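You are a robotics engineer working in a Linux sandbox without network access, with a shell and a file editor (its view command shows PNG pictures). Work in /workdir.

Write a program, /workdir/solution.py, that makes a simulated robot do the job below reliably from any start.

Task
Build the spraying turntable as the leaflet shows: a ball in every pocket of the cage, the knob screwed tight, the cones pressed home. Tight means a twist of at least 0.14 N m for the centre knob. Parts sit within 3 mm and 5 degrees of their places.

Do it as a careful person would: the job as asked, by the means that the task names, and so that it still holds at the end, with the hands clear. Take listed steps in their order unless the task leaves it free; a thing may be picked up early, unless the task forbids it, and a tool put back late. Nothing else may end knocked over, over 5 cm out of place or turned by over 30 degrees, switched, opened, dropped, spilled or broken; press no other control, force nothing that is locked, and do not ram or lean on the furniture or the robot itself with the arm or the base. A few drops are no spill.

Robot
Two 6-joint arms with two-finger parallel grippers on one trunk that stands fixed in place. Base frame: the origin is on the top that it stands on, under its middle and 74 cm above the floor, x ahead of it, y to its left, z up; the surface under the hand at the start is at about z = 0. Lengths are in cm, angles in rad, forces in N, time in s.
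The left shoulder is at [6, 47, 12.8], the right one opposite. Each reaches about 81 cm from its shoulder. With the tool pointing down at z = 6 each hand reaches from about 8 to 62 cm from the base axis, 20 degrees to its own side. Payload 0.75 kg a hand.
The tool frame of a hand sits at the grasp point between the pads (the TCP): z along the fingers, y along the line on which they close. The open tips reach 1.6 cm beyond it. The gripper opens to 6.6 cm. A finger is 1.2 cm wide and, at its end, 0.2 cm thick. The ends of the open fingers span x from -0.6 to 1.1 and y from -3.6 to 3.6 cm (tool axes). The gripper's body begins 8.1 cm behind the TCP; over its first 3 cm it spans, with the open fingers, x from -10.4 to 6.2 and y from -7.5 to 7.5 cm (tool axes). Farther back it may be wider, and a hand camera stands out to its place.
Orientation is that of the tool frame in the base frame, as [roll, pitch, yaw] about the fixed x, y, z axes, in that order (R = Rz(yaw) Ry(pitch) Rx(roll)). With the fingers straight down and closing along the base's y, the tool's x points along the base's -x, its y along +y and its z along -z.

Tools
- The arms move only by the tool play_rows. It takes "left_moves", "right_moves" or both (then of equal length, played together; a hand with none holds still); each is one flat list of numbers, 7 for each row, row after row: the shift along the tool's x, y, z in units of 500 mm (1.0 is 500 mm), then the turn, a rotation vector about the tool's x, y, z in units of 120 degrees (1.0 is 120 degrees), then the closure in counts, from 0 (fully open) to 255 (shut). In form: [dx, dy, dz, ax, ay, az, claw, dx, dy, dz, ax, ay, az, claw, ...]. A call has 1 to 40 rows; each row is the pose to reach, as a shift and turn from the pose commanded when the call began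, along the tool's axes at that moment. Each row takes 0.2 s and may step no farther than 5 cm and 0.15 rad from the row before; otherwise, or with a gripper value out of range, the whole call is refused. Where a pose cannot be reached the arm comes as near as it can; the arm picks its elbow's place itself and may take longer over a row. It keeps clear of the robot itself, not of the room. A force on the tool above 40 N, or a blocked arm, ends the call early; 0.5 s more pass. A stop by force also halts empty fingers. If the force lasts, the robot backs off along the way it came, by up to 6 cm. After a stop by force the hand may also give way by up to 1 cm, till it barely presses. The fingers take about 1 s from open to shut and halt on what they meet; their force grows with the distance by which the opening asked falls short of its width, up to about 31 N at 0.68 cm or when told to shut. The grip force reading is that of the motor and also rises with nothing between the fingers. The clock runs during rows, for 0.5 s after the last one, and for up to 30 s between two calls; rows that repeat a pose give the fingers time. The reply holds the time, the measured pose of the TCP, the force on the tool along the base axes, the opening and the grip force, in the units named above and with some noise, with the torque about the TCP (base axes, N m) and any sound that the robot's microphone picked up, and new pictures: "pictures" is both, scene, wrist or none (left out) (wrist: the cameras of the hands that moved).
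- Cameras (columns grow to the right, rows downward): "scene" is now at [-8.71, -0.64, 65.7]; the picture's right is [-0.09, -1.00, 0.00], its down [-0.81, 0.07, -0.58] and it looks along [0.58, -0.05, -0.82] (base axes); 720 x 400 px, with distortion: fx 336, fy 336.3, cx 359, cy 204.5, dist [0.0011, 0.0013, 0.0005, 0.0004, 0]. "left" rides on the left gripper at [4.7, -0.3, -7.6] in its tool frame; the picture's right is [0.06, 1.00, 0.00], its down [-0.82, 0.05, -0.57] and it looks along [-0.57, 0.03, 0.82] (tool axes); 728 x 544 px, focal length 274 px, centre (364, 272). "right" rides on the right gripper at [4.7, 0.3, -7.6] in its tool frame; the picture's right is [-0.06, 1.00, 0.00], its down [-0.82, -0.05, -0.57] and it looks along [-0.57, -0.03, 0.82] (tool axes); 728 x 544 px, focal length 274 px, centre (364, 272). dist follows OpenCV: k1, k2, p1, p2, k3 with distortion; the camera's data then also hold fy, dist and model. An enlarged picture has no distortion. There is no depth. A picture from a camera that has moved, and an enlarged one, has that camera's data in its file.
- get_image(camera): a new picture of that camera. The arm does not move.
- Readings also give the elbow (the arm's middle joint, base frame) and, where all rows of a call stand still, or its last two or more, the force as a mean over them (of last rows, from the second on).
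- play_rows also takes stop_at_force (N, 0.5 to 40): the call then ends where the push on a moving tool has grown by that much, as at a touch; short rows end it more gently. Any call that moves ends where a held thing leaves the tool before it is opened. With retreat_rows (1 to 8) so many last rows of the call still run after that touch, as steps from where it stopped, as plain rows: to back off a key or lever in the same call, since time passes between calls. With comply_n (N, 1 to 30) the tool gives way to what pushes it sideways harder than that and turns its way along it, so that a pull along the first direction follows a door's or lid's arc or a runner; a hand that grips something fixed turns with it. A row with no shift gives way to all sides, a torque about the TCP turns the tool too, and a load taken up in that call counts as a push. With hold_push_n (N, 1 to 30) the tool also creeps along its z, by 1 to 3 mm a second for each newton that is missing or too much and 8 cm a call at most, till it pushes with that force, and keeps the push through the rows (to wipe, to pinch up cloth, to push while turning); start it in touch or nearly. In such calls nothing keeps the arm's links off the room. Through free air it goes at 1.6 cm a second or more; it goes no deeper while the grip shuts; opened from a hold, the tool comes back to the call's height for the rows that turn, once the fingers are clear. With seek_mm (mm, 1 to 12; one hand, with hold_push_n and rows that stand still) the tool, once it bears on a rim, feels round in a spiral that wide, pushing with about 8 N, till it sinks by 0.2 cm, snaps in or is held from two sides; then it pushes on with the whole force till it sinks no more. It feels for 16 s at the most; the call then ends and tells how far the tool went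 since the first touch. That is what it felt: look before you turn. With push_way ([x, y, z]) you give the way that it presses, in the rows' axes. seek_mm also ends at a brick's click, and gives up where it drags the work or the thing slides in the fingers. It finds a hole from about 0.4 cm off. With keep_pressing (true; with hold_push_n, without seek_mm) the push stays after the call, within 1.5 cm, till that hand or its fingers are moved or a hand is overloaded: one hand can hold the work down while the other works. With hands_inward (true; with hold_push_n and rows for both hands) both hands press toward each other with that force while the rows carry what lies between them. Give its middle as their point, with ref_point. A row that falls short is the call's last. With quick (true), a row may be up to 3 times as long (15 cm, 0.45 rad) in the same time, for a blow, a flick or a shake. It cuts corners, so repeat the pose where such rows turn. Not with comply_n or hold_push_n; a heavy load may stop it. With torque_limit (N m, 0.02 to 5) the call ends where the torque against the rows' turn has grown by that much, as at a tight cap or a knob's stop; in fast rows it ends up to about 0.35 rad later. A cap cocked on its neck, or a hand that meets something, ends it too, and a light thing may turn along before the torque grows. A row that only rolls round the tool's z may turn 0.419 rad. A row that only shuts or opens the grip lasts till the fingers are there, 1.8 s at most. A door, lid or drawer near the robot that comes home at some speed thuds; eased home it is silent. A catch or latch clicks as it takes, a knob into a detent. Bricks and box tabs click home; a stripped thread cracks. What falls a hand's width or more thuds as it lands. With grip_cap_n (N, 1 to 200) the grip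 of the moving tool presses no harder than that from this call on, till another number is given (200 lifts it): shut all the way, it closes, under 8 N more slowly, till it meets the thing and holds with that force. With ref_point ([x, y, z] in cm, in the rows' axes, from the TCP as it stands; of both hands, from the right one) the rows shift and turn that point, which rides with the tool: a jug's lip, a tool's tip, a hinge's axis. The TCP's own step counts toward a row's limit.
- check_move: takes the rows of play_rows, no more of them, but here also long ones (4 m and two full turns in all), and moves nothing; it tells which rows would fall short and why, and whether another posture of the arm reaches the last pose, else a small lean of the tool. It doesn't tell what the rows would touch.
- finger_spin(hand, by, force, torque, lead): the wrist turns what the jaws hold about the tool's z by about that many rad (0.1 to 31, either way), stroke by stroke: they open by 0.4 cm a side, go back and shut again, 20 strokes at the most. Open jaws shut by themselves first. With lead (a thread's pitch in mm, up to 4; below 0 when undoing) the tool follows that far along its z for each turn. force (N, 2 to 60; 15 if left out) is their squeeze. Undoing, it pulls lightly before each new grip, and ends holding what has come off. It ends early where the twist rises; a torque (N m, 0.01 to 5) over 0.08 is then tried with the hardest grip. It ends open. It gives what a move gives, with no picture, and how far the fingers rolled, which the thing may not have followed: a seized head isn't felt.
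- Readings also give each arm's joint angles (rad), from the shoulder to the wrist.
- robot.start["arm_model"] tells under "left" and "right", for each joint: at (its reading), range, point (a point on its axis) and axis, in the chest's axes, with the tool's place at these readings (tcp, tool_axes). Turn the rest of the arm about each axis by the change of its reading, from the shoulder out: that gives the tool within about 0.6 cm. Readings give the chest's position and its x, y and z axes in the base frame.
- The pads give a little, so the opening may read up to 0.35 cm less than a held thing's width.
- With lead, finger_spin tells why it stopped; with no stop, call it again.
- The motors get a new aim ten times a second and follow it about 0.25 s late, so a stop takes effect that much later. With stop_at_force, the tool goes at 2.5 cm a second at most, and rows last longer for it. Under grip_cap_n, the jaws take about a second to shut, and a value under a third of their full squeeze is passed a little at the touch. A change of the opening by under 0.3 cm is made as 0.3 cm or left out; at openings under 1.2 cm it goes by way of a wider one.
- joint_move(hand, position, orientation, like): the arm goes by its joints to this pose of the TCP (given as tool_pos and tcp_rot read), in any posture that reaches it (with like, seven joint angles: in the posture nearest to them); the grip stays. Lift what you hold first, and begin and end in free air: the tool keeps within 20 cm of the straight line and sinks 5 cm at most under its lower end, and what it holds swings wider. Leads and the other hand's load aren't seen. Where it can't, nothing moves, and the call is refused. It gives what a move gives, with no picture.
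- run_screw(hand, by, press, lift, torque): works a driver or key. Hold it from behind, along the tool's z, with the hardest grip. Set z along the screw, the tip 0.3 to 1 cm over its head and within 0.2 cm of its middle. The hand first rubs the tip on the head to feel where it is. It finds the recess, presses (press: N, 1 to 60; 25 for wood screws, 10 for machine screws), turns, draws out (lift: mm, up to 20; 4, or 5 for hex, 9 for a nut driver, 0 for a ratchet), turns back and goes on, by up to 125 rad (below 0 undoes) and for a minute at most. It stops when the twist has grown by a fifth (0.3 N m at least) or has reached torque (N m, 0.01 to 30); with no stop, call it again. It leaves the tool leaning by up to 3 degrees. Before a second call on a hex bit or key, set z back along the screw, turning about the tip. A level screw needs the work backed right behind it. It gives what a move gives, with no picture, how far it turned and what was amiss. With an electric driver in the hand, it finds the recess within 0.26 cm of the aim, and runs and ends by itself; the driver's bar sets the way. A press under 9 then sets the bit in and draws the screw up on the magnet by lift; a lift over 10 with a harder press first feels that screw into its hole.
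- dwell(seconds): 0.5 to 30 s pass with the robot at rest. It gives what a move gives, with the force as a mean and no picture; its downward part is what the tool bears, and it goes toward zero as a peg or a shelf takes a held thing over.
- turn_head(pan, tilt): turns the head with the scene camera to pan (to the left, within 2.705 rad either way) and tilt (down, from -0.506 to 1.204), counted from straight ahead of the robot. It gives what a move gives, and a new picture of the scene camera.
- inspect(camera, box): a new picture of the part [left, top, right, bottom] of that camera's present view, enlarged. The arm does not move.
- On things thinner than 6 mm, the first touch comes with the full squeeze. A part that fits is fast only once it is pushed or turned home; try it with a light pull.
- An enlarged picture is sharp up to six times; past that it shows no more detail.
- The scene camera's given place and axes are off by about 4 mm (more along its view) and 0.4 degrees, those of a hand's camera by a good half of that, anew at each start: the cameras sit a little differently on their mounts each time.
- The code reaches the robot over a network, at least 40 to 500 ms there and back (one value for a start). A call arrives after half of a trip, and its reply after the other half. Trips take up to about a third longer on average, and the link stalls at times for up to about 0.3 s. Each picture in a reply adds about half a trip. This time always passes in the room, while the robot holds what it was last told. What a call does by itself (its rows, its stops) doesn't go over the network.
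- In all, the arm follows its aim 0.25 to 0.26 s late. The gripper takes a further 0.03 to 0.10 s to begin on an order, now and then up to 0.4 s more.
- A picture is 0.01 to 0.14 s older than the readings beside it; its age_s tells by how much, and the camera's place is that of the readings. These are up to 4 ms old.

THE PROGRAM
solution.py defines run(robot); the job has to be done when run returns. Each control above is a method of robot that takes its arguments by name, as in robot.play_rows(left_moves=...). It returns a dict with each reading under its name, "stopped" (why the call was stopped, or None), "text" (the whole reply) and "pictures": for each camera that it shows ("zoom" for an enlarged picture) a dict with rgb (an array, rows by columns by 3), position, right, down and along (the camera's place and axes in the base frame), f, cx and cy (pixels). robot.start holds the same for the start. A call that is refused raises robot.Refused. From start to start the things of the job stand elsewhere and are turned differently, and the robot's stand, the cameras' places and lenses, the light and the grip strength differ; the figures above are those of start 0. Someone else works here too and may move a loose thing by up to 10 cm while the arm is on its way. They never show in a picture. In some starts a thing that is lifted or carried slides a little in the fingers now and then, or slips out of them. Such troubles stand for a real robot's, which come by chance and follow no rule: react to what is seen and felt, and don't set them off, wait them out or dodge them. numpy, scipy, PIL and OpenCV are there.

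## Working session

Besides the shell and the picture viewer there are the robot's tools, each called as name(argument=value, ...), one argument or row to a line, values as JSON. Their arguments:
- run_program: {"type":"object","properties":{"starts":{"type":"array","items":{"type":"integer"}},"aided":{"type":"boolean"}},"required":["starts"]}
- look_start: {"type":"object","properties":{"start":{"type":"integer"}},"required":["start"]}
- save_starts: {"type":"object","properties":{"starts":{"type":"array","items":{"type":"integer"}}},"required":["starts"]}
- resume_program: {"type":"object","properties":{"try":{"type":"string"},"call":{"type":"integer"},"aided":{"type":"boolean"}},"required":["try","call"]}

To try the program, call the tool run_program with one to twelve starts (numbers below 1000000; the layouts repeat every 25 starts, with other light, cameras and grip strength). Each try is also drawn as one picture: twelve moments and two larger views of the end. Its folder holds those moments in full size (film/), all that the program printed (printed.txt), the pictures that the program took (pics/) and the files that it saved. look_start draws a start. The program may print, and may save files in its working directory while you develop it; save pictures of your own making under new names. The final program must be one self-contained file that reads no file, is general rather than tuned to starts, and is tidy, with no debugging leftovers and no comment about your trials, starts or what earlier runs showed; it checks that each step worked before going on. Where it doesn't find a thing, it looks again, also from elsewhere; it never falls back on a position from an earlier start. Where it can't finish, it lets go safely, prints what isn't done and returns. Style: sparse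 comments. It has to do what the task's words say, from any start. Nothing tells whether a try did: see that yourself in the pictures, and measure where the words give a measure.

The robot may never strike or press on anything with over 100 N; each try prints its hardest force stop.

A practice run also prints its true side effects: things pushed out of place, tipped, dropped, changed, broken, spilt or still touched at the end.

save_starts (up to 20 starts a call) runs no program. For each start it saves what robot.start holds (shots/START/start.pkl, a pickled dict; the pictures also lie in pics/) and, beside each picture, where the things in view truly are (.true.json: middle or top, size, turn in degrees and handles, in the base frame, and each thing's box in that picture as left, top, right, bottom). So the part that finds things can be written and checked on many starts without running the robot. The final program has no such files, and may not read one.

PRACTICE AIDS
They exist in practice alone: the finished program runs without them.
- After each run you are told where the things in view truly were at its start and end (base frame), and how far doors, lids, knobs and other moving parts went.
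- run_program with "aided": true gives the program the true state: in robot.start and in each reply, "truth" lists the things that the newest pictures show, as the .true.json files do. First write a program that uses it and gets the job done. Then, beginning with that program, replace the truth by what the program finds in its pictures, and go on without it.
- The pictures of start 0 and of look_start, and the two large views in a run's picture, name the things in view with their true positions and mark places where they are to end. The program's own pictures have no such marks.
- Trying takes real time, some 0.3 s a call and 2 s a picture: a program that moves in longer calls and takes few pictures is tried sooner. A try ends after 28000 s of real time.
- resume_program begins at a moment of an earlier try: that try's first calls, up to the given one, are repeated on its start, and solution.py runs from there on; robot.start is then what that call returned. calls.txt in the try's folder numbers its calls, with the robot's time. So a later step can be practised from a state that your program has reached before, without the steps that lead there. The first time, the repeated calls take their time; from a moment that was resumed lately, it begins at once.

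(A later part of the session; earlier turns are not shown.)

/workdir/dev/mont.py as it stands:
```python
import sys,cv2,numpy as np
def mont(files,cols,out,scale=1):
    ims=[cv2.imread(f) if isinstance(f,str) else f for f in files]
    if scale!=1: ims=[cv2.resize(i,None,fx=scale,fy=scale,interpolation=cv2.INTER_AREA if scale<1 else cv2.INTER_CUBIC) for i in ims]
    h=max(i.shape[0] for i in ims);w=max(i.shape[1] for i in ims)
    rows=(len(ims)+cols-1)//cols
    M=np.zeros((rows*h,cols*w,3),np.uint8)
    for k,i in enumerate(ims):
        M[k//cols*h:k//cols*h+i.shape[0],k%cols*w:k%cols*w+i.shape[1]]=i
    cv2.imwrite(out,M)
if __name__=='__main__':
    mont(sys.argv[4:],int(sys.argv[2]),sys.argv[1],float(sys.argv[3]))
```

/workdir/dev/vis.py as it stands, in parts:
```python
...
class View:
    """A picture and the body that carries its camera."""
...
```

run_program(
  starts=[25,26,27,28,29,30,31,32,33,34,35,36],
  aided=true,
)

```text
start 25: the program ran to its end; ended at 8 s after 9 calls; force stops 0; side effects: none; picture: runs/009_start25/film.png
truly, at the start (base frame, cm): ball cage middle [22.1, 23.1, 1.2], turned 130.0 degrees; turntable platter middle [25.8, -29.8, 1.4], turned 83.0 degrees; steel ball middle [40.2, 4.9, 1.3], turned 44.0 degrees; steel ball middle [41.1, 21.3, 2.5], turned 71.0 degrees; steel ball middle [44.5, -4.5, 1.3], turned -66.0 degrees; steel ball middle [45.7, 5.4, 1.3], turned 63.0 degrees; steel ball middle [50.5, 25.4, 1.3], turned -48.0 degrees; steel ball middle [38.9, 33.7, 1.3], turned -18.0 degrees; steel ball middle [45.3, -10.1, 1.3], turned 172.0 degrees; steel ball middle [39.2, 15.8, 2.5], turned 9.0 degrees; centre knob middle [40.9, -15.4, 0.9], turned -12.0 degrees; paint cone middle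 [54.1, -30.3, 1.3], turned -144.0 degrees; paint cone middle [29.6, -45.7, 1.3], turned 162.0 degrees; paint cone middle [40.5, -9.7, 1.3], turned -180.0 degrees; turntable base middle [27.0, -6.0, 3.8], turned -90.0 degrees; turntable leaflet middle [59.3, -5.7, 13.3], turned -91.0 degrees
truly, at the end (base frame, cm): ball cage middle [22.1, 23.1, 1.2], turned 130.0 degrees; turntable platter middle [25.8, -29.8, 1.4], turned 83.0 degrees; steel ball middle [40.2, 4.9, 1.3], turned 44.0 degrees; steel ball middle [41.1, 21.3, 2.5], turned 71.0 degrees; steel ball middle [44.5, -4.5, 1.3], turned -66.0 degrees; steel ball middle [45.7, 5.4, 1.3], turned 63.0 degrees; steel ball middle [50.5, 25.4, 1.3], turned -48.0 degrees; steel ball middle [38.9, 33.7, 1.3], turned -18.0 degrees; steel ball middle [45.3, -10.1, 1.3], turned 172.0 degrees; steel ball middle [39.2, 15.8, 2.5], turned 9.0 degrees; centre knob middle [40.9, -15.4, 0.9], turned -12.0 degrees; paint cone middle [54.1, -30.3, 1.3], turned -144.0 degrees; paint cone middle [29.6, -45.7, 1.3], turned 162.0 degrees; paint cone middle [40.5, -9.7, 1.3], turned -180.0 degrees; paint cone middle [54.5, -39.3, 1.1], turned 110.0 degrees; copper knob middle [39.0, 48.3, 2.2], turned 90.0 degrees

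start 26: the program ran to its end; ended at 8 s after 9 calls; force stops 0; side effects: none; picture: runs/009_start26/film.png
truly, at the start (base frame, cm): ball cage middle [15.9, 12.2, 1.2], turned 82.0 degrees; turntable platter middle [27.9, -47.5, 1.4], turned 64.0 degrees; steel ball middle [49.2, 3.9, 2.5], turned -21.0 degrees; steel ball middle [50.8, 14.1, 2.5], turned -16.0 degrees; steel ball middle [48.7, -12.2, 1.3], turned 82.0 degrees; steel ball middle [59.5, 21.7, 1.3], turned 3.0 degrees; steel ball middle [35.1, 9.2, 1.3], turned -1.0 degrees; steel ball middle [33.5, 21.6, 1.3], turned -166.0 degrees; steel ball middle [31.9, 3.6, 1.3], turned -33.0 degrees; steel ball middle [31.8, 16.9, 1.3], turned 115.0 degrees; centre knob middle [62.4, -37.3, 0.9], turned -119.0 degrees; paint cone middle [44.5, 0.4, 1.3], turned 1.0 degrees; paint cone middle [50.6, -3.2, 1.3], turned 99.0 degrees; paint cone middle [45.4, -21.9, 1.3], turned 71.0 degrees; paint cone middle [49.2, -52.6, 1.1], turned 55.0 degrees; turntable base middle [32.0, -11.0, 3.8], turned -90.0 degrees
truly, at the end (base frame, cm): ball cage middle [15.9, 12.2, 1.2], turned 82.0 degrees; turntable platter middle [27.9, -47.5, 1.4], turned 64.0 degrees; steel ball middle [49.2, 3.9, 2.5], turned -21.0 degrees; steel ball middle [50.8, 14.1, 2.5], turned -16.0 degrees; steel ball middle [48.7, -12.2, 1.3], turned 82.0 degrees; steel ball middle [59.5, 21.7, 1.3], turned 3.0 degrees; steel ball middle [35.1, 9.2, 1.3], turned -1.0 degrees; steel ball middle [33.5, 21.6, 1.3], turned -166.0 degrees; steel ball middle [31.9, 3.6, 1.3], turned -33.0 degrees; steel ball middle [31.8, 16.9, 1.3], turned 115.0 degrees; centre knob middle [62.4, -37.3, 0.9], turned -119.0 degrees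; paint cone middle [44.5, 0.4, 1.3], turned 1.0 degrees; paint cone middle [50.6, -3.2, 1.3], turned 99.0 degrees; paint cone middle [45.4, -21.9, 1.3], turned 71.0 degrees; paint cone middle [49.2, -52.6, 1.1], turned 55.0 degrees; copper knob middle [44.0, 47.8, 2.2], turned 90.0 degrees

start 27: the program ran to its end; ended at 9 s after 9 calls; force stops 0; side effects: none; picture: runs/009_start27/film.png
truly, at the start (base frame, cm): ball cage middle [26.1, 16.8, 1.2], turned -95.0 degrees; turntable platter middle [28.0, -47.2, 1.4], turned 123.0 degrees; steel ball middle [51.1, 30.9, 1.3], turned -31.0 degrees; steel ball middle [45.1, -1.1, 1.3], turned 66.0 degrees; steel ball middle [39.8, 2.5, 1.3], turned -106.0 degrees; steel ball middle [38.5, 25.8, 1.3], turned 171.0 degrees; steel ball middle [51.1, -0.8, 1.3], turned 3.0 degrees; steel ball middle [46.9, 6.9, 2.5], turned -49.0 degrees; steel ball middle [55.3, 21.2, 1.3], turned 131.0 degrees; steel ball middle [47.5, -14.7, 1.3], turned -74.0 degrees; centre knob middle [29.2, -27.4, 0.9], turned -76.0 degrees; paint cone middle [47.1, -24.1, 3.3], turned -88.0 degrees; paint cone middle [15.9, -20.5, 1.3], turned 161.0 degrees; paint cone middle [62.0, -45.1, 1.3], turned -30.0 degrees; paint cone middle [49.1, -7.0, 1.3], turned 162.0 degrees; ball board middle [47.5, 13.0, 0.6], turned -90.0 degrees
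truly, at the end (base frame, cm): ball cage middle [26.1, 16.8, 1.2], turned -95.0 degrees; turntable platter middle [28.0, -47.2, 1.4], turned 123.0 degrees; steel ball middle [51.1, 30.9, 1.3], turned -31.0 degrees; steel ball middle [45.1, -1.1, 1.3], turned 66.0 degrees; steel ball middle [39.8, 2.5, 1.3], turned -106.0 degrees; steel ball middle [38.5, 25.8, 1.3], turned 171.0 degrees; steel ball middle [51.1, -0.8, 1.3], turned 3.0 degrees; steel ball middle [46.9, 6.9, 2.5], turned -49.0 degrees; steel ball middle [55.3, 21.2, 1.3], turned 131.0 degrees; steel ball middle [47.5, -14.7, 1.3], turned -74.0 degrees; centre knob middle [29.2, -27.4, 0.9], turned -76.0 degrees; paint cone middle [47.1, -24.1, 3.3], turned -88.0 degrees; paint cone middle [15.9, -20.5, 1.3], turned 161.0 degrees; paint cone middle [62.0, -45.1, 1.3], turned -30.0 degrees; paint cone middle [49.1, -7.0, 1.3], turned 162.0 degrees; copper knob middle [44.0, 47.8, 2.2], turned 90.0 degrees

start 28: the program ran to its end; ended at 9 s after 9 calls; force stops 0; side effects: none; picture: runs/009_start28/film.png
truly, at the start (base frame, cm): ball cage middle [27.5, 22.7, 1.2], turned 68.0 degrees; turntable platter middle [22.9, -30.2, 1.4], turned -95.0 degrees; steel ball middle [47.1, 28.1, 2.2], turned 157.0 degrees; steel ball middle [53.9, 25.1, 1.3], turned -22.0 degrees; steel ball middle [33.1, 37.5, 1.3], turned 42.0 degrees; steel ball middle [45.4, 13.4, 2.5], turned -149.0 degrees; steel ball middle [43.4, 37.8, 1.3], turned -36.0 degrees; steel ball middle [50.9, 37.7, 1.3], turned 59.0 degrees; steel ball middle [63.0, 30.2, 1.3], turned 140.0 degrees; steel ball middle [49.1, 2.8, 1.3], turned 34.0 degrees; centre knob middle [46.1, -12.3, 0.9], turned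 -90.0 degrees; paint cone middle [41.6, -23.5, 1.3], turned -120.0 degrees; paint cone middle [40.0, -31.5, 1.3], turned -145.0 degrees; paint cone middle [55.3, -26.2, 1.3], turned 72.0 degrees; paint cone middle [65.1, -32.2, 1.1], turned -91.0 degrees; turntable base middle [32.0, -1.0, 3.8], turned -90.0 degrees
truly, at the end (base frame, cm): ball cage middle [27.5, 22.7, 1.2], turned 68.0 degrees; turntable platter middle [22.9, -30.2, 1.4], turned -95.0 degrees; steel ball middle [47.1, 28.1, 2.2], turned 157.0 degrees; steel ball middle [53.9, 25.1, 1.3], turned -22.0 degrees; steel ball middle [33.1, 37.5, 1.3], turned 42.0 degrees; steel ball middle [45.4, 13.4, 2.5], turned -149.0 degrees; steel ball middle [43.4, 37.8, 1.3], turned -36.0 degrees; steel ball middle [50.9, 37.7, 1.3], turned 59.0 degrees; steel ball middle [63.0, 30.2, 1.3], turned 140.0 degrees; steel ball middle [49.1, 2.8, 1.3], turned 34.0 degrees; centre knob middle [46.1, -12.3, 0.9], turned -90.0 degrees; paint cone middle [41.6, -23.5, 1.3], turned -120.0 degrees; paint cone middle [40.0, -31.5, 1.3], turned -145.0 degrees; paint cone middle [55.3, -26.2, 1.3], turned 72.0 degrees; paint cone middle [65.1, -32.2, 1.1], turned -91.0 degrees; copper knob middle [44.0, 53.3, 2.2], turned 90.0 degrees

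start 29: the program ran to its end; ended at 5 s after 9 calls; force stops 0; side effects: none; picture: runs/009_start29/film.png
truly, at the start (base frame, cm): ball cage middle [18.0, 12.3, 1.2], turned -175.0 degrees; turntable platter middle [27.1, -49.4, 1.4], turned -11.0 degrees; steel ball middle [48.4, 20.4, 1.3], turned -73.0 degrees; steel ball middle [33.0, 8.8, 1.3], turned 2.0 degrees; steel ball middle [44.2, 26.6, 1.3], turned -4.0 degrees; steel ball middle [22.7, 0.4, 1.3], turned -91.0 degrees; steel ball middle [44.9, -12.7, 1.3], turned 173.0 degrees; steel ball middle [39.3, 5.4, 2.2], turned 28.0 degrees; steel ball middle [30.3, 24.6, 1.3], turned 90.0 degrees; steel ball middle [50.1, 12.9, 1.3], turned 87.0 degrees; centre knob middle [40.4, -6.8, 0.9], turned 66.0 degrees; paint cone middle [44.0, -26.9, 1.3], turned -177.0 degrees; paint cone middle [41.3, -19.3, 1.3], turned 87.0 degrees; paint cone middle [51.6, -41.4, 1.3], turned -24.0 degrees; paint cone middle [19.8, -29.8, 1.1], turned 32.0 degrees; ball board middle [41.5, 7.8, 0.6], turned -88.0 degrees
truly, at the end (base frame, cm): ball cage middle [18.0, 12.3, 1.2], turned -175.0 degrees; turntable platter middle [27.1, -49.4, 1.4], turned -11.0 degrees; steel ball middle [48.4, 20.4, 1.3], turned -73.0 degrees; steel ball middle [33.0, 8.8, 1.3], turned 2.0 degrees; steel ball middle [44.2, 26.6, 1.3], turned -4.0 degrees; steel ball middle [22.7, 0.4, 1.3], turned -91.0 degrees; steel ball middle [44.9, -12.7, 1.3], turned 173.0 degrees; steel ball middle [39.3, 5.4, 2.2], turned 28.0 degrees; steel ball middle [30.3, 24.6, 1.3], turned 90.0 degrees; steel ball middle [50.1, 12.9, 1.3], turned 87.0 degrees; centre knob middle [40.4, -6.8, 0.9], turned 66.0 degrees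; paint cone middle [44.0, -26.9, 1.3], turned -177.0 degrees; paint cone middle [41.3, -19.3, 1.3], turned 87.0 degrees; paint cone middle [51.6, -41.4, 1.3], turned -24.0 degrees; paint cone middle [19.8, -29.8, 1.1], turned 32.0 degrees; copper knob middle [39.0, 51.8, 2.2], turned 90.0 degrees

start 30: the program ran to its end; ended at 9 s after 9 calls; force stops 0; side effects: none; picture: runs/009_start30/film.png
truly, at the start (base frame, cm): ball cage middle [25.1, 29.9, 1.2], turned -56.0 degrees; turntable platter middle [25.7, -25.8, 1.4], turned 78.0 degrees; steel ball middle [49.8, 16.1, 2.2], turned 158.0 degrees; steel ball middle [48.6, 24.5, 2.5], turned -87.0 degrees; steel ball middle [58.2, 30.6, 1.3], turned 138.0 degrees; steel ball middle [55.6, 25.7, 1.3], turned 79.0 degrees; steel ball middle [42.0, -14.4, 1.3], turned 161.0 degrees; steel ball middle [40.3, 40.7, 1.3], turned -76.0 degrees; steel ball middle [44.8, 6.0, 1.3], turned -161.0 degrees; steel ball middle [49.7, 8.4, 1.3], turned 41.0 degrees; centre knob middle [47.7, -10.0, 0.9], turned 76.0 degrees; paint cone middle [45.6, -2.8, 1.3], turned -51.0 degrees; paint cone middle [41.7, -30.5, 1.3], turned -16.0 degrees; paint cone middle [54.4, -31.2, 1.3], turned 107.0 degrees; paint cone middle [58.2, -40.7, 1.1], turned -130.0 degrees; turntable base middle [32.0, -1.0, 3.8], turned -90.0 degrees
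truly, at the end (base frame, cm): ball cage middle [25.1, 29.9, 1.2], turned -56.0 degrees; turntable platter middle [25.7, -25.8, 1.4], turned 78.0 degrees; steel ball middle [49.8, 16.1, 2.2], turned 158.0 degrees; steel ball middle [48.6, 24.5, 2.5], turned -87.0 degrees; steel ball middle [58.2, 30.6, 1.3], turned 138.0 degrees; steel ball middle [55.6, 25.7, 1.3], turned 79.0 degrees; steel ball middle [42.0, -14.4, 1.3], turned 161.0 degrees; steel ball middle [40.3, 40.7, 1.3], turned -76.0 degrees; steel ball middle [44.8, 6.0, 1.3], turned -161.0 degrees; steel ball middle [49.7, 8.4, 1.3], turned 41.0 degrees; centre knob middle [47.7, -10.0, 0.9], turned 76.0 degrees; paint cone middle [45.6, -2.8, 1.3], turned -51.0 degrees; paint cone middle [41.7, -30.5, 1.3], turned -16.0 degrees; paint cone middle [54.4, -31.2, 1.3], turned 107.0 degrees; paint cone middle [58.2, -40.7, 1.1], turned -130.0 degrees; copper knob middle [44.0, 53.3, 2.2], turned 90.0 degrees

start 31: the program ran to its end; ended at 5 s after 9 calls; force stops 0; side effects: none; picture: runs/009_start31/film.png
truly, at the start (base frame, cm): ball cage middle [12.0, 24.4, 1.2], turned -140.0 degrees; turntable platter middle [32.3, -23.3, 1.4], turned 3.0 degrees; steel ball middle [56.4, 24.9, 1.3], turned 83.0 degrees; steel ball middle [39.8, 38.0, 1.3], turned 37.0 degrees; steel ball middle [46.4, 11.0, 1.3], turned 75.0 degrees; steel ball middle [44.7, 27.0, 2.5], turned 7.0 degrees; steel ball middle [48.5, 38.1, 1.3], turned -129.0 degrees; steel ball middle [30.4, 17.4, 1.3], turned -24.0 degrees; steel ball middle [36.6, 12.0, 1.3], turned -27.0 degrees; steel ball middle [46.4, -1.0, 1.3], turned -138.0 degrees; centre knob middle [48.6, -11.0, 0.9], turned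 -122.0 degrees; paint cone middle [60.8, -28.5, 1.3], turned 25.0 degrees; paint cone middle [49.8, 4.1, 1.3], turned 130.0 degrees; paint cone middle [45.8, -39.7, 1.3], turned 171.0 degrees; paint cone middle [53.4, -30.8, 1.1], turned 87.0 degrees; cone block middle [48.0, -26.0, 0.8], turned -90.0 degrees
truly, at the end (base frame, cm): ball cage middle [12.0, 24.4, 1.2], turned -140.0 degrees; turntable platter middle [32.3, -23.3, 1.4], turned 3.0 degrees; steel ball middle [56.4, 24.9, 1.3], turned 83.0 degrees; steel ball middle [39.8, 38.0, 1.3], turned 37.0 degrees; steel ball middle [46.4, 11.0, 1.3], turned 75.0 degrees; steel ball middle [44.7, 27.0, 2.5], turned 7.0 degrees; steel ball middle [48.5, 38.1, 1.3], turned -129.0 degrees; steel ball middle [30.4, 17.4, 1.3], turned -24.0 degrees; steel ball middle [36.6, 12.0, 1.3], turned -27.0 degrees; steel ball middle [46.4, -1.0, 1.3], turned -138.0 degrees; centre knob middle [48.6, -11.0, 0.9], turned -122.0 degrees; paint cone middle [60.8, -28.5, 1.3], turned 25.0 degrees; paint cone middle [49.8, 4.1, 1.3], turned 130.0 degrees; paint cone middle [45.8, -39.7, 1.3], turned 171.0 degrees; paint cone middle [53.4, -30.8, 1.1], turned 87.0 degrees; copper knob middle [44.0, 53.3, 2.2], turned 90.0 degrees

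start 32: the program ran to its end; ended at 6 s after 9 calls; force stops 0; side effects: none; picture: runs/009_start32/film.png
truly, at the start (base frame, cm): ball cage middle [17.3, 22.1, 1.2], turned 106.0 degrees; turntable platter middle [30.4, -30.6, 1.4], turned -127.0 degrees; steel ball middle [45.2, 29.9, 2.2], turned 90.0 degrees; steel ball middle [33.0, 40.2, 1.3], turned -51.0 degrees; steel ball middle [35.9, 12.6, 1.3], turned 113.0 degrees; steel ball middle [47.6, 3.0, 1.3], turned -73.0 degrees; steel ball middle [60.6, 34.0, 1.3], turned -121.0 degrees; steel ball middle [37.5, 32.7, 1.3], turned -82.0 degrees; steel ball middle [55.6, 29.0, 1.3], turned -80.0 degrees; steel ball middle [47.6, 8.9, 1.3], turned -155.0 degrees; centre knob middle [48.9, -3.3, 0.9], turned -83.0 degrees; paint cone middle [47.8, -11.3, 1.3], turned -171.0 degrees; paint cone middle [49.7, -22.4, 3.3], turned -94.0 degrees; turntable base middle [32.0, -1.0, 3.8], turned -90.0 degrees; ball board middle [47.5, 23.0, 0.6], turned -90.0 degrees; copper knob middle [44.0, 53.3, 2.2], turned 90.0 degrees
truly, at the end (base frame, cm): ball cage middle [17.3, 22.1, 1.2], turned 106.0 degrees; turntable platter middle [30.4, -30.6, 1.4], turned -127.0 degrees; steel ball middle [45.2, 29.9, 2.2], turned 90.0 degrees; steel ball middle [33.0, 40.2, 1.3], turned -51.0 degrees; steel ball middle [35.9, 12.6, 1.3], turned 113.0 degrees; steel ball middle [47.6, 3.0, 1.3], turned -73.0 degrees; steel ball middle [60.6, 34.0, 1.3], turned -121.0 degrees; steel ball middle [37.5, 32.7, 1.3], turned -82.0 degrees; steel ball middle [55.6, 29.0, 1.3], turned -80.0 degrees; steel ball middle [47.6, 8.9, 1.3], turned -155.0 degrees; centre knob middle [48.9, -3.3, 0.9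], turned -83.0 degrees; paint cone middle [47.8, -11.3, 1.3], turned -171.0 degrees; paint cone middle [49.7, -22.4, 3.3], turned -94.0 degrees; paint cone middle [62.8, -33.5, 1.3], turned 3.0 degrees; paint cone middle [53.9, -43.7, 1.3], turned 93.0 degrees; copper knob middle [44.0, 53.3, 2.2], turned 90.0 degrees

start 33: the program ran to its end; ended at 6 s after 9 calls; force stops 0; side effects: none; picture: runs/009_start33/film.png
truly, at the start (base frame, cm): ball cage middle [28.5, 23.4, 1.2], turned -91.0 degrees; turntable platter middle [27.1, -29.0, 1.4], turned 142.0 degrees; steel ball middle [57.3, 41.4, 1.3], turned -18.0 degrees; steel ball middle [30.4, 39.5, 1.3], turned -41.0 degrees; steel ball middle [44.9, 5.9, 1.3], turned -158.0 degrees; steel ball middle [35.3, 41.8, 1.3], turned -170.0 degrees; steel ball middle [40.1, 12.1, 1.3], turned 32.0 degrees; steel ball middle [41.3, 21.5, 1.3], turned -70.0 degrees; steel ball middle [43.8, 39.3, 1.3], turned 12.0 degrees; steel ball middle [57.7, 33.8, 1.3], turned -124.0 degrees; centre knob middle [44.7, -15.1, 0.9], turned -60.0 degrees; paint cone middle [46.1, -5.7, 1.3], turned -76.0 degrees; paint cone middle [46.8, -28.7, 3.3], turned -99.0 degrees; paint cone middle [46.0, -33.6, 3.3], turned -99.0 degrees; turntable base middle [32.0, -1.0, 3.8], turned -90.0 degrees; turntable leaflet middle [63.9, -0.1, 13.3], turned -92.0 degrees
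truly, at the end (base frame, cm): ball cage middle [28.5, 23.4, 1.2], turned -91.0 degrees; turntable platter middle [27.1, -29.0, 1.4], turned 142.0 degrees; steel ball middle [57.3, 41.4, 1.3], turned -18.0 degrees; steel ball middle [30.4, 39.5, 1.3], turned -41.0 degrees; steel ball middle [44.9, 5.9, 1.3], turned -158.0 degrees; steel ball middle [35.3, 41.8, 1.3], turned -170.0 degrees; steel ball middle [40.1, 12.1, 1.3], turned 32.0 degrees; steel ball middle [41.3, 21.5, 1.3], turned -70.0 degrees; steel ball middle [43.8, 39.3, 1.3], turned 12.0 degrees; steel ball middle [57.7, 33.8, 1.3], turned -124.0 degrees; centre knob middle [44.7, -15.1, 0.9], turned -60.0 degrees; paint cone middle [46.1, -5.7, 1.3], turned -76.0 degrees; paint cone middle [46.8, -28.7, 3.3], turned -99.0 degrees; paint cone middle [46.0, -33.6, 3.3], turned -99.0 degrees; paint cone middle [56.4, -36.1, 1.3], turned 15.0 degrees; copper knob middle [44.0, 53.3, 2.2], turned 90.0 degrees

start 34: the program ran to its end; ended at 6 s after 9 calls; force stops 0; side effects: none; picture: runs/009_start34/film.png
truly, at the start (base frame, cm): ball cage middle [26.2, 29.6, 1.2], turned -81.0 degrees; turntable platter middle [20.3, -28.3, 1.4], turned -177.0 degrees; steel ball middle [38.6, 17.6, 1.3], turned 179.0 degrees; steel ball middle [50.6, 25.1, 2.5], turned -53.0 degrees; steel ball middle [60.5, 27.7, 1.3], turned 155.0 degrees; steel ball middle [47.5, 8.6, 1.3], turned -115.0 degrees; steel ball middle [46.1, 2.1, 1.3], turned -126.0 degrees; steel ball middle [16.3, 10.2, 1.3], turned -165.0 degrees; steel ball middle [44.4, 36.5, 1.3], turned 145.0 degrees; steel ball middle [55.1, 33.1, 1.3], turned -116.0 degrees; centre knob middle [40.4, -14.3, 0.9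], turned 107.0 degrees; paint cone middle [39.5, -29.9, 1.3], turned -118.0 degrees; paint cone middle [47.2, -9.2, 1.3], turned -36.0 degrees; paint cone middle [63.0, -29.1, 1.1], turned -140.0 degrees; turntable base middle [32.0, -1.0, 3.8], turned -90.0 degrees; ball board middle [47.5, 23.0, 0.6], turned -90.0 degrees
truly, at the end (base frame, cm): ball cage middle [26.2, 29.6, 1.2], turned -81.0 degrees; turntable platter middle [20.3, -28.3, 1.4], turned -177.0 degrees; steel ball middle [38.6, 17.6, 1.3], turned 179.0 degrees; steel ball middle [50.6, 25.1, 2.5], turned -53.0 degrees; steel ball middle [60.5, 27.7, 1.3], turned 155.0 degrees; steel ball middle [47.5, 8.6, 1.3], turned -115.0 degrees; steel ball middle [46.1, 2.1, 1.3], turned -126.0 degrees; steel ball middle [16.3, 10.2, 1.3], turned -165.0 degrees; steel ball middle [44.4, 36.5, 1.3], turned 145.0 degrees; steel ball middle [55.1, 33.1, 1.3], turned -116.0 degrees; centre knob middle [40.4, -14.3, 0.9], turned 107.0 degrees; paint cone middle [39.5, -29.9, 1.3], turned -118.0 degrees; paint cone middle [47.2, -9.2, 1.3], turned -36.0 degrees; paint cone middle [61.9, -37.2, 1.3], turned 110.0 degrees; paint cone middle [63.0, -29.1, 1.1], turned -140.0 degrees; copper knob middle [44.0, 53.3, 2.2], turned 90.0 degrees

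start 35: the program ran to its end; ended at 5 s after 9 calls; force stops 0; side effects: none; picture: runs/009_start35/film.png
truly, at the start (base frame, cm): ball cage middle [25.5, 25.8, 1.2], turned -6.0 degrees; turntable platter middle [19.7, -23.8, 1.4], turned -99.0 degrees; steel ball middle [58.9, 23.8, 1.3], turned -47.0 degrees; steel ball middle [54.3, 28.9, 1.3], turned -45.0 degrees; steel ball middle [49.4, 40.9, 1.3], turned 157.0 degrees; steel ball middle [64.1, 25.0, 1.3], turned 50.0 degrees; steel ball middle [41.3, 36.6, 1.3], turned -137.0 degrees; steel ball middle [46.7, 26.2, 2.5], turned 148.0 degrees; steel ball middle [43.8, 18.3, 2.5], turned 13.0 degrees; steel ball middle [48.3, 9.5, 1.3], turned -10.0 degrees; centre knob middle [46.8, 3.0, 0.9], turned -74.0 degrees; paint cone middle [36.1, -24.6, 1.3], turned -17.0 degrees; paint cone middle [46.6, -20.2, 3.3], turned -102.0 degrees; paint cone middle [55.6, -27.6, 1.3], turned -160.0 degrees; turntable base middle [32.0, -1.0, 3.8], turned -90.0 degrees; ball board middle [46.4, 23.5, 0.6], turned -86.0 degrees
truly, at the end (base frame, cm): ball cage middle [25.5, 25.8, 1.2], turned -6.0 degrees; turntable platter middle [19.7, -23.8, 1.4], turned -99.0 degrees; steel ball middle [58.9, 23.8, 1.3], turned -47.0 degrees; steel ball middle [54.3, 28.9, 1.3], turned -45.0 degrees; steel ball middle [49.4, 40.9, 1.3], turned 157.0 degrees; steel ball middle [64.1, 25.0, 1.3], turned 50.0 degrees; steel ball middle [41.3, 36.6, 1.3], turned -137.0 degrees; steel ball middle [46.7, 26.2, 2.5], turned 148.0 degrees; steel ball middle [43.8, 18.3, 2.5], turned 13.0 degrees; steel ball middle [48.3, 9.5, 1.3], turned -10.0 degrees; centre knob middle [46.8, 3.0, 0.9], turned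 -74.0 degrees; paint cone middle [36.1, -24.6, 1.3], turned -17.0 degrees; paint cone middle [46.6, -20.2, 3.3], turned -102.0 degrees; paint cone middle [37.0, -46.5, 1.3], turned 176.0 degrees; paint cone middle [55.6, -27.6, 1.3], turned -160.0 degrees; copper knob middle [44.0, 53.3, 2.2], turned 90.0 degrees

start 36: the program ran to its end; ended at 7 s after 9 calls; force stops 0; side effects: none; picture: runs/009_start36/film.png
truly, at the start (base frame, cm): ball cage middle [23.7, 30.4, 1.2], turned 147.0 degrees; turntable platter middle [19.8, -27.3, 1.4], turned -37.0 degrees; steel ball middle [39.6, 25.9, 1.3], turned 23.0 degrees; steel ball middle [51.7, 26.0, 2.5], turned -61.0 degrees; steel ball middle [57.4, 30.9, 1.3], turned 174.0 degrees; steel ball middle [34.1, 14.6, 1.3], turned 118.0 degrees; steel ball middle [43.7, 42.6, 1.3], turned -162.0 degrees; steel ball middle [44.9, 37.0, 1.3], turned 30.0 degrees; steel ball middle [44.4, 22.0, 2.5], turned 13.0 degrees; steel ball middle [38.7, 33.1, 1.3], turned 6.0 degrees; centre knob middle [49.7, 8.7, 0.9], turned -86.0 degrees; paint cone middle [47.7, -8.1, 1.3], turned 85.0 degrees; paint cone middle [55.8, -30.8, 1.3], turned -116.0 degrees; paint cone middle [47.7, -0.5, 1.3], turned 147.0 degrees; paint cone middle [38.2, -32.9, 1.1], turned 60.0 degrees; turntable base middle [32.0, -1.0, 3.8], turned -90.0 degrees
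truly, at the end (base frame, cm): ball cage middle [23.7, 30.4, 1.2], turned 147.0 degrees; turntable platter middle [19.8, -27.3, 1.4], turned -37.0 degrees; steel ball middle [39.6, 25.9, 1.3], turned 23.0 degrees; steel ball middle [51.7, 26.0, 2.5], turned -61.0 degrees; steel ball middle [57.4, 30.9, 1.3], turned 174.0 degrees; steel ball middle [34.1, 14.6, 1.3], turned 118.0 degrees; steel ball middle [43.7, 42.6, 1.3], turned -162.0 degrees; steel ball middle [44.9, 37.0, 1.3], turned 30.0 degrees; steel ball middle [44.4, 22.0, 2.5], turned 13.0 degrees; steel ball middle [38.7, 33.1, 1.3], turned 6.0 degrees; centre knob middle [49.7, 8.7, 0.9], turned -86.0 degrees; paint cone middle [47.7, -8.1, 1.3], turned 85.0 degrees; paint cone middle [55.8, -30.8, 1.3], turned -116.0 degrees; paint cone middle [47.7, -0.5, 1.3], turned 147.0 degrees; paint cone middle [38.2, -32.9, 1.1], turned 60.0 degrees; copper knob middle [44.0, 53.3, 2.2], turned 90.0 degrees
```

```bash
cd /workdir/dev; cat > pano.py <<'EOF'
from vis import *
from mont import mont
import pickle,glob
def pano(wide,tiles,f=1000):
    whole=View(wide); lo,hi=np.array([-0.98,-0.31]),np.array([1.06,0.46])
    size=tuple(((hi-lo)*f).astype(int))
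    def warp(v,im):
        k=f/v.f
        return cv2.warpAffine(im,np.array([[k,0,-lo[0]*f-k*v.c[0]],[0,k,-lo[1]*f-k*v.c[1]]]),size)
    ground=warp(whole,whole.rgb); total,weight=ground*1e-3,np.full(size[::-1],1e-3,np.float32)
    for t in tiles:
        v=View(t); im=warp(v,v.rgb); w=warp(v,cv2.distanceTransform(np.pad(np.ones(v.rgb.shape[:2],np.uint8),1),cv2.DIST_L1,3)[1:-1,1:-1])**2
        m=w[::8,::8]>4
        gain=np.median(ground[::8,::8][m]/(im[::8,::8][m]+1),0)
        total+=im*gain*w[...,None]; weight+=w
    whole.rgb,whole.f,whole.c,whole.size=total/weight[...,None],f,-lo*f,np.array(size)
    return whole
def load(s):
    L=pickle.load(open(glob.glob(f'/workdir/runs/*_start{s}/log.pkl')[0],'rb'))
    tr={}
    for n,k,r in L:
        for t in r.get('truth',[]): tr[(t['name'],round(t['centre'][0]),round(t['centre'][1]))]=t
    return L[3][2]['pictures']['scene'],[r['pictures']['zoom'] for n,k,r in L[4:10]],list(tr.values())
if __name__=='__main__':
    ims=[]
    for s in (25,26,29):
        w,t,tr=load(s); v=pano(w,t); ims.append(np.clip(v.rgb,0,255).astype(np.uint8)[...,::-1])
    mont(ims,1,'m1.png',.8)
    for s in range(25,37):
        w,t,tr=load(s); print(s,w['f'],w['position'],[(x['name'][:14],x['centre'][:2],x['yaw']) for x in tr if 'leaf' in x['name']],len(tr))
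    print(sorted({x['name'] for x in tr}))
EOF
python3 pano.py
```

```text
25 323.1 [-8.660e+00  1.000e-02  6.574e+01] [('turntable leaf', [59.3, -5.7], -91.0)] 19
26 249.8 [-8.610e+00 -1.000e-02  6.568e+01] [] 17
27 258.5 [-8.660e+00 -1.000e-02  6.573e+01] [] 17
28 319.0 [-8.660e+00 -1.000e-02  6.573e+01] [] 17
29 263.4 [-8.66 -0.   65.72] [] 18
30 258.3 [-8.66  0.   65.73] [] 17
31 285.7 [-8.660e+00 -1.000e-02  6.574e+01] [] 17
32 340.1 [-8.65  0.   65.74] [] 20
33 276.3 [-8.650e+00 -2.000e-02  6.574e+01] [('turntable leaf', [63.9, -0.1], -92.0)] 19
34 274.3 [-8.65 -0.   65.75] [] 19
35 247.3 [-8.66  0.   65.73] [] 19
36 338.5 [-8.66 -0.   65.73] [] 17
['ball cage', 'centre knob', 'copper knob', 'paint cone', 'steel ball', 'turntable base', 'turntable platter']
```

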